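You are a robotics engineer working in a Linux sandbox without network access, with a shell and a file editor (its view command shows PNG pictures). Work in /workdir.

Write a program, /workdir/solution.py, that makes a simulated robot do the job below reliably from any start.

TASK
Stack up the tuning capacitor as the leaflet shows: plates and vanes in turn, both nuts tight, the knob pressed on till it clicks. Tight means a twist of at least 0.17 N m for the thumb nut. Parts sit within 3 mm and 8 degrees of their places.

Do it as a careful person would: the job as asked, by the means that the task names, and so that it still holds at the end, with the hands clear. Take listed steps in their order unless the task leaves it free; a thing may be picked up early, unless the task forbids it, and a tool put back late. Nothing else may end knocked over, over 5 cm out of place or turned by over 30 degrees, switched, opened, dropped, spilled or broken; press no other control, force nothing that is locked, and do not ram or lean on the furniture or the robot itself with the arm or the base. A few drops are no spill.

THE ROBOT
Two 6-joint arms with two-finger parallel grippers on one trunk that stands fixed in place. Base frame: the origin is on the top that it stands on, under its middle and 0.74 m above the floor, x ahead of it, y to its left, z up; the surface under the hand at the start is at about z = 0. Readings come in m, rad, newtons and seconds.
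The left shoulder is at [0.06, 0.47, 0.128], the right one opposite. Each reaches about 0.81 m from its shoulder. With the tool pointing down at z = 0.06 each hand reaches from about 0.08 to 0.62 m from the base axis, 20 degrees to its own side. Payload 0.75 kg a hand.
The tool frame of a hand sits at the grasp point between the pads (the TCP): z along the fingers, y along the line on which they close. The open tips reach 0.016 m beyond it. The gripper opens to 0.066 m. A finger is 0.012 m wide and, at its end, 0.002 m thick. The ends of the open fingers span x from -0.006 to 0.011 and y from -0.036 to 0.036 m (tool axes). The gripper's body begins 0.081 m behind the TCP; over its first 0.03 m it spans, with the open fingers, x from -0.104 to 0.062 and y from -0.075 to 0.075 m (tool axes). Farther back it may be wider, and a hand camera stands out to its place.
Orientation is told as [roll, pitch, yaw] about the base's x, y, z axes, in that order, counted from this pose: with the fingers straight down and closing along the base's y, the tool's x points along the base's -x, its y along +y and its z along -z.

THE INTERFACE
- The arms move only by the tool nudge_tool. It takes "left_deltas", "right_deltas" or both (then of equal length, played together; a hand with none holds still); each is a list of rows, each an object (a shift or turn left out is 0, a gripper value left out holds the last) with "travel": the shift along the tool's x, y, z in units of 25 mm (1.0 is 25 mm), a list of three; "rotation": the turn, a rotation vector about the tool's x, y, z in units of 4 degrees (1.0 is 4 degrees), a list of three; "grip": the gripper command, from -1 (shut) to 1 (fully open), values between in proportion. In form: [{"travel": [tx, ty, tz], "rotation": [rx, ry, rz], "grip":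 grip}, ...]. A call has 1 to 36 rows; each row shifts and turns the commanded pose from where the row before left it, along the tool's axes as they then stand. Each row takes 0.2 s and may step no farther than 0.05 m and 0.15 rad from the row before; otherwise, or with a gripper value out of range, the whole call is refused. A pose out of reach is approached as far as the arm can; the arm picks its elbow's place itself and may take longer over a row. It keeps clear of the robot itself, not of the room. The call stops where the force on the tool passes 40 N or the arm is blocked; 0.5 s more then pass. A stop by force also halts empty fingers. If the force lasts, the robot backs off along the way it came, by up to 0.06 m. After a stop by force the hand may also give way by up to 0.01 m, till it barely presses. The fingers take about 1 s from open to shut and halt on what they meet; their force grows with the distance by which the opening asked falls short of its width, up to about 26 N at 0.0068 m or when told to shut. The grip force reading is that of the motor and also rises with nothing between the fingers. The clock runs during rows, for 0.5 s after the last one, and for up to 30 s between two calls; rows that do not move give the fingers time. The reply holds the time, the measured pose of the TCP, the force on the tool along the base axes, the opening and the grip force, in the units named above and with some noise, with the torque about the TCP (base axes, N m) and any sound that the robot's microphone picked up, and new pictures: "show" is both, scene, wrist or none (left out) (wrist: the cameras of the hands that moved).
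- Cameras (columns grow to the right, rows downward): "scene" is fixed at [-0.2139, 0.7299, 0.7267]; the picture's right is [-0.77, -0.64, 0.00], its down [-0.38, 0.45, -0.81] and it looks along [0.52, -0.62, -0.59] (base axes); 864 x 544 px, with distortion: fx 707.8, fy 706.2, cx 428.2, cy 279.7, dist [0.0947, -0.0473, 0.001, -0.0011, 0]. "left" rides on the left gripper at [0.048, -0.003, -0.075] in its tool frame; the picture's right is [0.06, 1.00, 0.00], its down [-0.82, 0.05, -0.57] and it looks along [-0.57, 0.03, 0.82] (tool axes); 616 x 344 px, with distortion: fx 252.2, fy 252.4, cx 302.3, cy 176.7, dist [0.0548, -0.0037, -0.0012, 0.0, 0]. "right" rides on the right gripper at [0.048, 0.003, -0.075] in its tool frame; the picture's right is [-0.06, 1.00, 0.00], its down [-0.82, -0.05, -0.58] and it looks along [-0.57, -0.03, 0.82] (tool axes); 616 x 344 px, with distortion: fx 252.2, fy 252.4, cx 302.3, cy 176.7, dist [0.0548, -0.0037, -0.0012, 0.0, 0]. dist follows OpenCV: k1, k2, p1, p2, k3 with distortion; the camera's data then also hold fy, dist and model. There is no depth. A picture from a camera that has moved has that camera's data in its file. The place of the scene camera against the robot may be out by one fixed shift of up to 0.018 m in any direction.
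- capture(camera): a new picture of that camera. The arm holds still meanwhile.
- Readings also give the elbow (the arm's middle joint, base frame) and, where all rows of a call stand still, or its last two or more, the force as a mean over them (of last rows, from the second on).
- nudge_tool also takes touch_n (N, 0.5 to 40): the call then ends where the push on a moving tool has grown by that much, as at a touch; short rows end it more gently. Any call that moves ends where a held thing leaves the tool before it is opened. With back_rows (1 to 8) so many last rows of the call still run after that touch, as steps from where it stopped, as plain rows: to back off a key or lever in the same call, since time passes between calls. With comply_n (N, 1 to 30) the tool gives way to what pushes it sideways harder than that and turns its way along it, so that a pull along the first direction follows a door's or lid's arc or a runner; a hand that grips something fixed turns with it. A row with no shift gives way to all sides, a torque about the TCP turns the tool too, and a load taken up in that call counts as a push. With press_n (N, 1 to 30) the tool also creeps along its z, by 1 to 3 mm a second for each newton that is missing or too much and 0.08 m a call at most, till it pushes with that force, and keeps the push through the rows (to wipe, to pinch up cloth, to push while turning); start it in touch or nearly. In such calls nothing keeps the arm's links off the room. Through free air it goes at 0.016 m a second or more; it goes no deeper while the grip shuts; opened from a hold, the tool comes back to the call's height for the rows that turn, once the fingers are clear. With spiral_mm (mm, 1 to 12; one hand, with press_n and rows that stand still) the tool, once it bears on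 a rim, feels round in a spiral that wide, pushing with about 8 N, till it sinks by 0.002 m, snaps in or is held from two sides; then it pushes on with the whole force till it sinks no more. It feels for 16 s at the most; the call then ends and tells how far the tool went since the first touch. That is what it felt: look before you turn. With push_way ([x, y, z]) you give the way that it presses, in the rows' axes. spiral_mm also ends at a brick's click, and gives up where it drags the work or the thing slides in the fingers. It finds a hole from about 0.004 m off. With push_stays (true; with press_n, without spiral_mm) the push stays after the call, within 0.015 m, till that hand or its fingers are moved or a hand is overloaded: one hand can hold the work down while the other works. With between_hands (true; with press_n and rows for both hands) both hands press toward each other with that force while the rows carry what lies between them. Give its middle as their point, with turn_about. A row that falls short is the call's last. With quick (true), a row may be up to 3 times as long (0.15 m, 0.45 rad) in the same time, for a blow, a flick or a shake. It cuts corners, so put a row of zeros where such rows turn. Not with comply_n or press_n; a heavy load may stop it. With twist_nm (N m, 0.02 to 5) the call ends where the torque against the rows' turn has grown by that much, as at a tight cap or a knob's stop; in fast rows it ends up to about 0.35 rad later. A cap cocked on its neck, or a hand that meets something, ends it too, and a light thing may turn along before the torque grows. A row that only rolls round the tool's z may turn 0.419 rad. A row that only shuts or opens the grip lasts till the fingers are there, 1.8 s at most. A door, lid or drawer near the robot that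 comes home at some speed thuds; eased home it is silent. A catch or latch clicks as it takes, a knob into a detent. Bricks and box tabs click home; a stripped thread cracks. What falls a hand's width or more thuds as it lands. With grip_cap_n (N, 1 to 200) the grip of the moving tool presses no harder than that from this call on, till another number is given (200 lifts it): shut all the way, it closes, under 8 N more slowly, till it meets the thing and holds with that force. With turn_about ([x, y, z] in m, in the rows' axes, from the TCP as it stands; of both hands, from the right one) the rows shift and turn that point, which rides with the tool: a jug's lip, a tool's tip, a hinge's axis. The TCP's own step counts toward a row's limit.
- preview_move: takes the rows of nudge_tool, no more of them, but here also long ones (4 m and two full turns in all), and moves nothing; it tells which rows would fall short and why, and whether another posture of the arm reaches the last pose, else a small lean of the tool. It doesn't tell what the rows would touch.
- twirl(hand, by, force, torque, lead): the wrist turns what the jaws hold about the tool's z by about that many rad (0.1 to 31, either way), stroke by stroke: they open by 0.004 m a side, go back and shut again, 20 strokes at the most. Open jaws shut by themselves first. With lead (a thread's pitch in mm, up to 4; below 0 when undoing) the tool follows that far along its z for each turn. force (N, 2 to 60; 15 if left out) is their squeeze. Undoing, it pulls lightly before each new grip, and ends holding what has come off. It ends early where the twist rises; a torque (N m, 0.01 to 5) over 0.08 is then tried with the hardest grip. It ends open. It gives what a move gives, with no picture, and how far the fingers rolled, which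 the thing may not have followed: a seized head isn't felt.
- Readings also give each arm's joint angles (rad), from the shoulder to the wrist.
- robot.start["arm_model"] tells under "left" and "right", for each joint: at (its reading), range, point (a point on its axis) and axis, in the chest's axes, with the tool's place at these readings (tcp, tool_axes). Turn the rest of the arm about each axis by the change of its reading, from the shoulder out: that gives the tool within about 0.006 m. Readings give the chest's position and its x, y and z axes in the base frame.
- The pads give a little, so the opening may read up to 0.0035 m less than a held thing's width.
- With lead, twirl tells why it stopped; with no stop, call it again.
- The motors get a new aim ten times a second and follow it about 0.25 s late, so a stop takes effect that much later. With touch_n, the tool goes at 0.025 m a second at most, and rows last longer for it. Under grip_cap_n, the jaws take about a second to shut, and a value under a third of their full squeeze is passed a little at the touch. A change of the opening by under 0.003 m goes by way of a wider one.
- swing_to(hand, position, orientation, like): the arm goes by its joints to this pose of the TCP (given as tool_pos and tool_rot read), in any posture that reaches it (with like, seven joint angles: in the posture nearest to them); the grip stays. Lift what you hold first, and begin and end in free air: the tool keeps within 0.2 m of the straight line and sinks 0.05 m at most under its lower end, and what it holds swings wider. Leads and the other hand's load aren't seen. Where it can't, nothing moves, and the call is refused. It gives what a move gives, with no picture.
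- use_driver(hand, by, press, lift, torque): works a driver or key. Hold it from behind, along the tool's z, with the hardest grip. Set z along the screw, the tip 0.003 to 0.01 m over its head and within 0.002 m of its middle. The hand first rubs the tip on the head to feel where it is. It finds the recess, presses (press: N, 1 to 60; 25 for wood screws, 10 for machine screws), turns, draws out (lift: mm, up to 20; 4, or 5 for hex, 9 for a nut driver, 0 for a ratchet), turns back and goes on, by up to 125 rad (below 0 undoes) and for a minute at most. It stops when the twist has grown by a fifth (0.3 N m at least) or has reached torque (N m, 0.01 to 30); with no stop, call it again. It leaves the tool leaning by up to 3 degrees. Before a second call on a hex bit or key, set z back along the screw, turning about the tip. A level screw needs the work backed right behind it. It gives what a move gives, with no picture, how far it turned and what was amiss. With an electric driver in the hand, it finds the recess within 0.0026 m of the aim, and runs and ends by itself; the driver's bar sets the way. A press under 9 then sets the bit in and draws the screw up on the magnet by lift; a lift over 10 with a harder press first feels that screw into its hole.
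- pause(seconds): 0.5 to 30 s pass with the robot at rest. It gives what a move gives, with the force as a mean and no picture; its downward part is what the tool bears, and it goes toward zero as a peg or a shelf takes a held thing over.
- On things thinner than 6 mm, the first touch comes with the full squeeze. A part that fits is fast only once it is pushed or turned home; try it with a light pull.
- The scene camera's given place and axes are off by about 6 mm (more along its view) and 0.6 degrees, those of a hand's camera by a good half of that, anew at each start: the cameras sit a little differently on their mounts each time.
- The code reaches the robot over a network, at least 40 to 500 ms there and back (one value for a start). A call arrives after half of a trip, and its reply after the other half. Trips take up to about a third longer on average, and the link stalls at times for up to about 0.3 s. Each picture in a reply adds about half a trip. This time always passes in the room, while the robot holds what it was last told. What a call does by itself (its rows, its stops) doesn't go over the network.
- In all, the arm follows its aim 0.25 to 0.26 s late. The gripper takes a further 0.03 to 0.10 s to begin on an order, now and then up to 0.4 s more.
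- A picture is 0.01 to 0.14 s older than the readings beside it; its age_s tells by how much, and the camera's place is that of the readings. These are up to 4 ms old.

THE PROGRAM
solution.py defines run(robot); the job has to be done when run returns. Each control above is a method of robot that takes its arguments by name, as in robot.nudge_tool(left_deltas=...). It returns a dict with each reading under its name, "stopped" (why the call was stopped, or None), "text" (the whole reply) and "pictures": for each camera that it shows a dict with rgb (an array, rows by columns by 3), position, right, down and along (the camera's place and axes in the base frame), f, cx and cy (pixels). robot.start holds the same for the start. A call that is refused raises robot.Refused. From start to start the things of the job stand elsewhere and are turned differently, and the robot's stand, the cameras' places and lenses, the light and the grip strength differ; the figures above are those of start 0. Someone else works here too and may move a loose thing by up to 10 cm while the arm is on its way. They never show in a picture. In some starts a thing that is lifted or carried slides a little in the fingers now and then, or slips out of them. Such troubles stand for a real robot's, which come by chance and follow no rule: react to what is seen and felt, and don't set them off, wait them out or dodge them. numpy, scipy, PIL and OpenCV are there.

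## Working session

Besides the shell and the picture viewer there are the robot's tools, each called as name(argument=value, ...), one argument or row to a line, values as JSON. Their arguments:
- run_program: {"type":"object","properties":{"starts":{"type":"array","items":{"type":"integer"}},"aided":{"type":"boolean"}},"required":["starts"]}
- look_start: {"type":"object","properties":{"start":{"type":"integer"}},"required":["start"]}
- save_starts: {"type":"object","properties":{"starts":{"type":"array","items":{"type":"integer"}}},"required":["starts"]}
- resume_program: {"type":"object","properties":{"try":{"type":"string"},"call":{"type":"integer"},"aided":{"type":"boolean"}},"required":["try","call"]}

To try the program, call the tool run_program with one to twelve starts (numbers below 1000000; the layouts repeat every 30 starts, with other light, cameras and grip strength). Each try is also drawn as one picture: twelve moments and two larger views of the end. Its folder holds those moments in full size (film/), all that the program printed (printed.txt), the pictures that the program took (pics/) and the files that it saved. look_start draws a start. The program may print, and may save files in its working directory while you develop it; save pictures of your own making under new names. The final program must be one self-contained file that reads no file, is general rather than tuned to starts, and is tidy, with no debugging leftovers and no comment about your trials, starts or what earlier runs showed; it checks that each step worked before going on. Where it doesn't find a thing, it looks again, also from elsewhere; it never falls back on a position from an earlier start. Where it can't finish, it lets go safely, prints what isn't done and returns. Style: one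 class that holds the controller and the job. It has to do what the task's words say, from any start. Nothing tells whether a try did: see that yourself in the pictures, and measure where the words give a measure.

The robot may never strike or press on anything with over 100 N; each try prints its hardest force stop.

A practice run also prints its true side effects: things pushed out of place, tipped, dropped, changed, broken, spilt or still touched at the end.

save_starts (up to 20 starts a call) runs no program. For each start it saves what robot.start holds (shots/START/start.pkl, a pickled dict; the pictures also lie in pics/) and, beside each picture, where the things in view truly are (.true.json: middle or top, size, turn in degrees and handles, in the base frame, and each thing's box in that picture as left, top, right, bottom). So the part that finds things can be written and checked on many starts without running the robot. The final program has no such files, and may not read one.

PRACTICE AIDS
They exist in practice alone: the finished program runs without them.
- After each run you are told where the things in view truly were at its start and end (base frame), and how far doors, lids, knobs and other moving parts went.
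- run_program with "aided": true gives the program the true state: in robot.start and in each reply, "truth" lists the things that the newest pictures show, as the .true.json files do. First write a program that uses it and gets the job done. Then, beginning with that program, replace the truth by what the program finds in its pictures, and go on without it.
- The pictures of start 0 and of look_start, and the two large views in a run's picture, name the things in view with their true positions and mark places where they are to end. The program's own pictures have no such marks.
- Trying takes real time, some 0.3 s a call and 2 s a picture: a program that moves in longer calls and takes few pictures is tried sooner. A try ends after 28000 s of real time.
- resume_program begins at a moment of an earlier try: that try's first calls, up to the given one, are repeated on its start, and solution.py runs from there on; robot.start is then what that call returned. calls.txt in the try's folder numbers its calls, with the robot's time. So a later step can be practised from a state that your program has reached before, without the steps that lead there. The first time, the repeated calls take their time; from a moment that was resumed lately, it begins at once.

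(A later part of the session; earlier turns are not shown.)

View /workdir/tmp/m1.png

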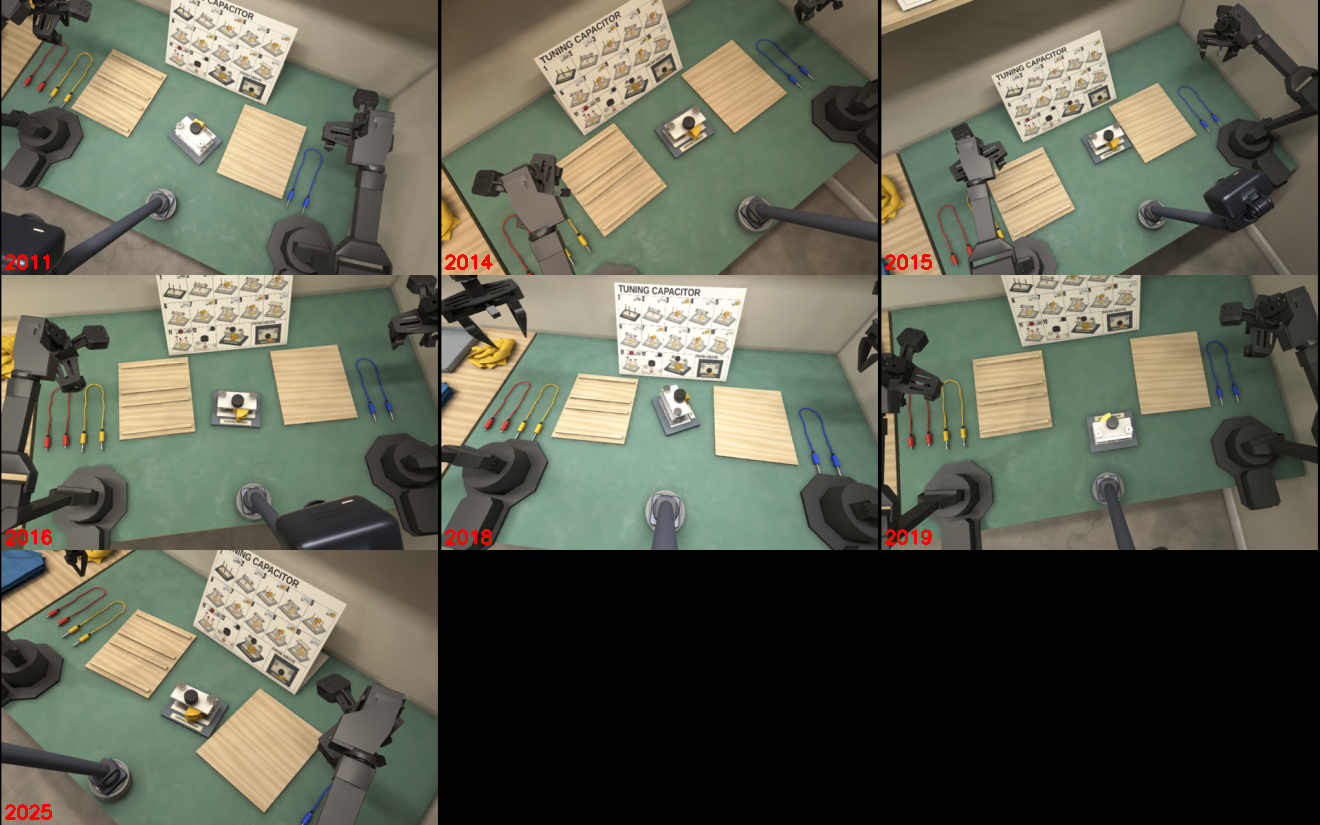

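run_program(
  starts=[2026,2029,2032,2033,2035,2036,2037],
)

```text
start 2026: the program ran to its end; ended at 1209 s after 347 calls; force stops 0; side effects: none; picture: runs/037_start2026/film.png
truly, at the start (base frame, m): capacitor base middle [0.391, 0.051, 0.051], turned 83.0 degrees; notched plate middle [0.243, 0.141, 0.006], turned -162.0 degrees; notched plate middle [0.21, 0.491, 0.019], turned 93.0 degrees; notched plate middle [0.142, 0.282, 0.015], turned -8.0 degrees; notched plate middle [0.423, 0.431, 0.019], turned 80.0 degrees; ceramic end plate middle [0.374, 0.324, 0.02], turned 178.0 degrees; brass vane middle [0.531, -0.246, 0.006], turned -66.0 degrees; brass vane middle [0.193, 0.039, 0.006], turned 84.0 degrees; brass vane middle [0.308, -0.142, 0.015], turned -15.0 degrees; brass vane middle [0.101, -0.264, 0.006], turned -172.0 degrees; red collar middle [0.096, 0.112, 0.005], turned 68.0 degrees; thumb nut middle [0.269, 0.016, 0.007], turned -143.0 degrees; thumb nut middle [0.142, -0.122, 0.007], turned 25.0 degrees; fluted black knob middle [0.126, -0.345, 0.01], turned 85.0 degrees; leaflet middle [0.588, 0.091, 0.133], turned -88.0 degrees; vane board middle [0.32, -0.21, 0.005], turned -90.0 degrees
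truly, at the end (base frame, m): capacitor base middle [0.299, -0.001, 0.051], turned 79.0 degrees; notched plate middle [0.286, 0.002, 0.029], turned 78.0 degrees; notched plate middle [0.21, 0.488, 0.019], turned 94.0 degrees; notched plate middle [0.286, 0.002, 0.041], turned 79.0 degrees; notched plate middle [0.286, 0.002, 0.053], turned 78.0 degrees; ceramic end plate middle [0.376, 0.322, 0.02], turned 178.0 degrees; brass vane middle [0.314, 0.011, 0.029], turned 79.0 degrees; brass vane middle [0.314, 0.01, 0.041], turned 78.0 degrees; brass vane middle [0.314, 0.011, 0.053], turned 79.0 degrees; brass vane middle [0.101, -0.264, 0.006], turned -172.0 degrees; red collar middle [0.096, 0.112, 0.005], turned 68.0 degrees; thumb nut middle [0.133, -0.18, 0.007], turned -143.0 degrees; thumb nut middle [0.142, -0.122, 0.007], turned 25.0 degrees; fluted black knob middle [0.126, -0.345, 0.01], turned 85.0 degrees; blue test lead middle [0.319, -0.41, 0.003]; yellow test lead middle [0.322, 0.49, 0.003]
Not done: no plate was found; still to go on: plate, vane, end plate, collar, thumb nut, thumb nut, knob

start 2029: the program ran to its end; ended at 1047 s after 425 calls; force stops 0; side effects: none; picture: runs/037_start2029/film.png
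truly, at the start (base frame, m): capacitor base middle [0.305, -0.047, 0.051], turned -92.0 degrees; notched plate middle [0.214, 0.388, 0.018], turned 83.0 degrees; notched plate middle [0.141, 0.054, 0.006], turned -103.0 degrees; notched plate middle [0.378, 0.11, 0.013], turned -89.0 degrees; notched plate middle [0.322, 0.395, 0.008], turned 34.0 degrees; ceramic end plate middle [0.464, 0.286, 0.016], turned -137.0 degrees; brass vane middle [0.112, -0.198, 0.006], turned 158.0 degrees; brass vane middle [0.362, -0.393, 0.015], turned 19.0 degrees; brass vane middle [0.261, -0.242, 0.015], turned 10.0 degrees; brass vane middle [0.234, -0.412, 0.015], turned -170.0 degrees; red collar middle [0.336, -0.16, 0.005], turned -37.0 degrees; thumb nut middle [0.442, 0.011, 0.007], turned -70.0 degrees; thumb nut middle [0.123, -0.088, 0.007], turned -177.0 degrees; fluted black knob middle [0.618, -0.325, 0.01], turned 50.0 degrees; blue test lead middle [0.32, -0.51, 0.003]; plate board middle [0.32, 0.22, 0.008], turned -90.0 degrees
truly, at the end (base frame, m): capacitor base middle [0.292, -0.04, 0.051], turned -97.0 degrees; notched plate middle [0.306, -0.042, 0.064], turned -97.0 degrees; notched plate middle [0.306, -0.042, 0.029], turned -97.0 degrees; notched plate middle [0.306, -0.042, 0.053], turned -97.0 degrees; notched plate middle [0.306, -0.042, 0.041], turned -97.0 degrees; ceramic end plate middle [0.293, -0.039, 0.074], turned -97.0 degrees; brass vane middle [0.279, -0.053, 0.041], turned -96.0 degrees; brass vane middle [0.278, -0.053, 0.053], turned -97.0 degrees; brass vane middle [0.279, -0.053, 0.029], turned -97.0 degrees; brass vane middle [0.278, -0.053, 0.064], turned -97.0 degrees; thumb nut middle [0.301, -0.09, 0.085], turned 92.0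 degrees; thumb nut middle [0.312, 0.006, 0.085], turned -11.0 degrees; fluted black knob middle [0.28, -0.039, 0.1], turned -140.0 degrees; yellow test lead middle [0.32, 0.419, 0.003]; blue test lead middle [0.32, -0.51, 0.003]; vane board middle [0.32, -0.31, 0.005], turned -90.0 degrees
Done: stacked, both nuts tight, the knob clicked on.

start 2032: the program ran to its end; ended at 1077 s after 411 calls; force stops 0; side effects: none; picture: runs/037_start2032/film.png
truly, at the start (base frame, m): capacitor base middle [0.29, -0.031, 0.051], turned -93.0 degrees; notched plate middle [0.399, 0.255, 0.019], turned -11.0 degrees; notched plate middle [0.226, 0.109, 0.019], turned -11.0 degrees; notched plate middle [0.161, -0.014, 0.006], turned -104.0 degrees; notched plate middle [0.369, 0.349, 0.017], turned 161.0 degrees; ceramic end plate middle [0.133, 0.327, 0.009], turned 86.0 degrees; brass vane middle [0.223, -0.273, 0.015], turned -135.0 degrees; brass vane middle [0.391, -0.442, 0.01], turned -97.0 degrees; brass vane middle [0.122, -0.346, 0.006], turned 11.0 degrees; brass vane middle [0.367, -0.29, 0.015], turned 66.0 degrees; red collar middle [0.364, -0.145, 0.005], turned 129.0 degrees; thumb nut middle [0.153, -0.157, 0.007], turned 153.0 degrees; thumb nut middle [0.433, -0.117, 0.007], turned -110.0 degrees; fluted black knob middle [0.293, -0.183, 0.017], turned -82.0 degrees; vane board middle [0.32, -0.31, 0.005], turned -90.0 degrees; blue test lead middle [0.319, -0.51, 0.003]
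truly, at the end (base frame, m): capacitor base middle [0.289, -0.03, 0.051], turned -94.0 degrees; notched plate middle [0.303, -0.031, 0.041], turned -94.0 degrees; notched plate middle [0.303, -0.03, 0.064], turned -94.0 degrees; notched plate middle [0.303, -0.031, 0.029], turned -93.0 degrees; notched plate middle [0.303, -0.031, 0.053], turned -94.0 degrees; ceramic end plate middle [0.291, -0.029, 0.074], turned -94.0 degrees; brass vane middle [0.277, -0.043, 0.029], turned -93.0 degrees; brass vane middle [0.276, -0.043, 0.053], turned -94.0 degrees; brass vane middle [0.276, -0.043, 0.064], turned -94.0 degrees; brass vane middle [0.276, -0.043, 0.041], turned -94.0 degrees; red collar middle [0.277, -0.029, 0.083], turned 135.0 degrees; thumb nut middle [0.306, 0.017, 0.085], turned -23.0 degrees; thumb nut middle [0.3, -0.078, 0.085], turned 43.0 degrees; fluted black knob middle [0.277, -0.029, 0.1], turned 63.0 degrees; yellow test lead middle [0.32, 0.42, 0.003]; blue test lead middle [0.319, -0.51, 0.003]
The end plate slipped out of the left hand.
Done: stacked, both nuts tight, the knob clicked on.

start 2033: the program ran to its end; ended at 1132 s after 441 calls; force stops 0; side effects: none; picture: runs/037_start2033/film.png
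truly, at the start (base frame, m): capacitor base middle [0.333, 0.07, 0.051], turned 178.0 degrees; notched plate middle [0.311, 0.482, 0.009], turned 147.0 degrees; notched plate middle [0.249, 0.32, 0.022], turned 0.0 degrees; notched plate middle [0.132, 0.254, 0.006], turned -67.0 degrees; notched plate middle [0.472, 0.36, 0.015], turned 146.0 degrees; ceramic end plate middle [0.371, 0.211, 0.018], turned -45.0 degrees; brass vane middle [0.419, -0.158, 0.015], turned 145.0 degrees; brass vane middle [0.385, -0.292, 0.015], turned -179.0 degrees; brass vane middle [0.255, -0.15, 0.015], turned 128.0 degrees; brass vane middle [0.315, -0.297, 0.015], turned 175.0 degrees; red collar middle [0.103, 0.014, 0.005], turned 84.0 degrees; thumb nut middle [0.158, 0.034, 0.007], turned 19.0 degrees; thumb nut middle [0.463, -0.311, 0.011], turned -146.0 degrees; fluted black knob middle [0.192, -0.251, 0.019], turned 30.0 degrees; vane board middle [0.314, -0.211, 0.005], turned -89.0 degrees; leaflet middle [0.577, 0.023, 0.133], turned -90.0 degrees
truly, at the end (base frame, m): capacitor base middle [0.304, -0.001, 0.051], turned 178.0 degrees; notched plate middle [0.304, -0.015, 0.065], turned 178.0 degrees; notched plate middle [0.304, -0.015, 0.041], turned 178.0 degrees; notched plate middle [0.303, -0.015, 0.053], turned 178.0 degrees; notched plate middle [0.304, -0.015, 0.029], turned 178.0 degrees; ceramic end plate middle [0.305, -0.003, 0.074], turned 178.0 degrees; brass vane middle [0.291, 0.011, 0.041], turned 179.0 degrees; brass vane middle [0.291, 0.011, 0.029], turned 179.0 degrees; brass vane middle [0.291, 0.011, 0.053], turned 179.0 degrees; brass vane middle [0.291, 0.011, 0.065], turned 179.0 degrees; red collar middle [0.305, 0.01, 0.083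], turned 132.0 degrees; thumb nut middle [0.352, -0.017, 0.085], turned -148.0 degrees; thumb nut middle [0.256, -0.014, 0.085], turned -100.0 degrees; fluted black knob middle [0.305, 0.011, 0.1], turned 28.0 degrees; blue test lead middle [0.319, -0.41, 0.003]; blue plug middle [0.196, -0.437, 0.007], turned -90.0 degrees
Done: stacked, both nuts tight, the knob clicked on.

start 2035: the program ran to its end; ended at 1092 s after 421 calls; force stops 0; side effects: none; picture: runs/037_start2035/film.png
truly, at the start (base frame, m): capacitor base middle [0.28, -0.04, 0.051], turned 169.0 degrees; notched plate middle [0.216, 0.275, 0.015], turned 140.0 degrees; notched plate middle [0.339, 0.289, 0.019], turned 87.0 degrees; notched plate middle [0.458, 0.294, 0.013], turned -90.0 degrees; notched plate middle [0.184, 0.126, 0.006], turned -75.0 degrees; ceramic end plate middle [0.434, 0.12, 0.013], turned 85.0 degrees; brass vane middle [0.399, -0.455, 0.015], turned 17.0 degrees; brass vane middle [0.445, -0.165, 0.006], turned -157.0 degrees; brass vane middle [0.213, -0.194, 0.006], turned 3.0 degrees; brass vane middle [0.5, -0.488, 0.01], turned -2.0 degrees; red collar middle [0.474, -0.375, 0.014], turned -99.0 degrees; thumb nut middle [0.16, -0.348, 0.007], turned 139.0 degrees; thumb nut middle [0.305, -0.349, 0.016], turned -71.0 degrees; fluted black knob middle [0.241, -0.415, 0.019], turned 156.0 degrees; red test lead middle [0.369, 0.48, 0.003]; yellow test lead middle [0.369, 0.37, 0.003]
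truly, at the end (base frame, m): capacitor base middle [0.278, -0.034, 0.051], turned 171.0 degrees; notched plate middle [0.276, -0.047, 0.041], turned 171.0 degrees; notched plate middle [0.276, -0.047, 0.029], turned 170.0 degrees; notched plate middle [0.276, -0.047, 0.064], turned 171.0 degrees; notched plate middle [0.276, -0.047, 0.053], turned 171.0 degrees; ceramic end plate middle [0.279, -0.035, 0.074], turned 171.0 degrees; brass vane middle [0.267, -0.02, 0.041], turned 171.0 degrees; brass vane middle [0.267, -0.019, 0.029], turned 169.0 degrees; brass vane middle [0.266, -0.019, 0.053], turned 171.0 degrees; brass vane middle [0.266, -0.019, 0.064], turned 171.0 degrees; red collar middle [0.28, -0.022, 0.083], turned -111.0 degrees; thumb nut middle [0.229, -0.04, 0.085], turned 124.0 degrees; thumb nut middle [0.324, -0.055, 0.085], turned 142.0 degrees; fluted black knob middle [0.28, -0.022, 0.1], turned 177.0 degrees; vane board middle [0.349, -0.381, 0.005], turned -91.0 degrees; yellow plug middle [0.246, 0.398, 0.007], turned -90.0 degrees
The vane slipped out of the right hand.
Done: stacked, both nuts tight, the knob clicked on.

start 2036: the program ran to its end; ended at 1091 s after 446 calls; force stops 0; side effects: none; picture: runs/037_start2036/film.png
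truly, at the start (base frame, m): capacitor base middle [0.141, -0.083, 0.051], turned 86.0 degrees; notched plate middle [0.411, 0.182, 0.017], turned -7.0 degrees; notched plate middle [0.339, 0.299, 0.012], turned 76.0 degrees; notched plate middle [0.184, 0.095, 0.021], turned 156.0 degrees; notched plate middle [0.227, 0.335, 0.011], turned -150.0 degrees; ceramic end plate middle [0.341, 0.095, 0.02], turned 0.0 degrees; brass vane middle [0.376, -0.303, 0.015], turned 104.0 degrees; brass vane middle [0.428, -0.393, 0.008], turned -4.0 degrees; brass vane middle [0.054, -0.286, 0.006], turned -175.0 degrees; brass vane middle [0.246, -0.403, 0.015], turned -9.0 degrees; red collar middle [0.494, -0.494, 0.005], turned 100.0 degrees; thumb nut middle [0.372, -0.181, 0.007], turned -112.0 degrees; thumb nut middle [0.203, -0.207, 0.007], turned -49.0 degrees; fluted black knob middle [0.265, -0.274, 0.019], turned 150.0 degrees; plate board middle [0.27, 0.17, 0.008], turned -90.0 degrees; leaflet middle [0.53, -0.095, 0.133], turned -90.0 degrees
truly, at the end (base frame, m): capacitor base middle [0.17, -0.085, 0.051], turned 86.0 degrees; notched plate middle [0.157, -0.083, 0.064], turned 87.0 degrees; notched plate middle [0.157, -0.083, 0.041], turned 87.0 degrees; notched plate middle [0.157, -0.083, 0.029], turned 87.0 degrees; notched plate middle [0.157, -0.083, 0.053], turned 87.0 degrees; ceramic end plate middle [0.169, -0.085, 0.074], turned 87.0 degrees; brass vane middle [0.184, -0.071, 0.041], turned 87.0 degrees; brass vane middle [0.184, -0.071, 0.053], turned 87.0 degrees; brass vane middle [0.184, -0.071, 0.064], turned 87.0 degrees; thumb nut middle [0.159, -0.036, 0.085], turned 142.0 degrees; thumb nut middle [0.154, -0.132, 0.085], turned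 -171.0 degrees; fluted black knob middle [0.182, -0.085, 0.1], turned 177.0 degrees; vane board middle [0.271, -0.36, 0.005], turned -90.0 degrees; yellow test lead middle [0.271, 0.368, 0.003]; red test lead middle [0.269, 0.48, 0.003]; blue test lead middle [0.27, -0.56, 0.003]
The plate slipped out of the left hand.
Done: stacked, both nuts tight, the knob clicked on.

start 2037: the program ran to its end; ended at 1311 s after 489 calls; force stops 0; side effects: none; picture: runs/037_start2037/film.png
truly, at the start (base frame, m): capacitor base middle [0.222, -0.074, 0.051], turned 1.0 degrees; notched plate middle [0.176, 0.344, 0.013], turned -169.0 degrees; notched plate middle [0.451, 0.353, 0.009], turned -16.0 degrees; notched plate middle [0.314, 0.108, 0.019], turned 84.0 degrees; notched plate middle [0.126, 0.107, 0.006], turned 127.0 degrees; ceramic end plate middle [0.418, 0.244, 0.019], turned -165.0 degrees; brass vane middle [0.37, -0.151, 0.006], turned -60.0 degrees; brass vane middle [0.402, -0.256, 0.015], turned 172.0 degrees; brass vane middle [0.413, 0.017, 0.006], turned 15.0 degrees; brass vane middle [0.306, -0.372, 0.015], turned -83.0 degrees; red collar middle [0.115, -0.304, 0.005], turned -100.0 degrees; thumb nut middle [0.118, -0.36, 0.007], turned -128.0 degrees; thumb nut middle [0.554, -0.313, 0.007], turned 92.0 degrees; fluted black knob middle [0.229, -0.445, 0.019], turned 5.0 degrees; plate board middle [0.32, 0.22, 0.008], turned -90.0 degrees; vane board middle [0.31, -0.322, 0.005], turned -83.0 degrees
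truly, at the end (base frame, m): capacitor base middle [0.212, -0.035, 0.051], turned 0.0 degrees; notched plate middle [0.212, -0.021, 0.065], turned 0.0 degrees; notched plate middle [0.212, -0.021, 0.053], turned 0.0 degrees; notched plate middle [0.212, -0.021, 0.041], turned 0.0 degrees; notched plate middle [0.212, -0.021, 0.029], turned 0.0 degrees; ceramic end plate middle [0.212, -0.033, 0.074], turned 0.0 degrees; brass vane middle [0.226, -0.047, 0.029], turned -1.0 degrees; brass vane middle [0.226, -0.047, 0.041], turned -1.0 degrees; brass vane middle [0.226, -0.047, 0.064], turned -1.0 degrees; red collar middle [0.212, -0.046, 0.083], turned -160.0 degrees; thumb nut middle [0.26, -0.02, 0.085], turned 143.0 degrees; thumb nut middle [0.164, -0.021, 0.085], turned 136.0 degrees; fluted black knob middle [0.212, -0.047, 0.1], turned 36.0 degrees; yellow test lead middle [0.32, 0.42, 0.003]; blue test lead middle [0.319, -0.51, 0.003]; vane board middle [0.314, -0.323, 0.005], turned -83.0 degrees
Done: stacked, both nuts tight, the knob clicked on.
```

```bash
cd /workdir; ls src; wc -l src/*; ls runs/037_start2026; cat runs/037_start2026/printed.txt; ls runs/037_start2026/pics | wc -l
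```

```text
a_geom.py
b_shape.py
c_view.py
d_arm.py
e_parts.py
f_calib.py
g_map.py
h_find.py
m_motion.py
n_see.py
o_hand.py
p_mount.py
q_base.py
r_parts.py
s_job.py
   104 src/a_geom.py
   180 src/b_shape.py
   154 src/c_view.py
    93 src/d_arm.py
   208 src/e_parts.py
    95 src/f_calib.py
    54 src/g_map.py
   199 src/h_find.py
   219 src/m_motion.py
   228 src/n_see.py
   343 src/o_hand.py
   259 src/p_mount.py
   164 src/q_base.py
    86 src/r_parts.py
   177 src/s_job.py
  2563 total
calls.txt
film
film.png
pics
printed.txt
solution.py
Not done: no plate was found; still to go on: plate, vane, end plate, collar, thumb nut, thumb nut, knob
420
```

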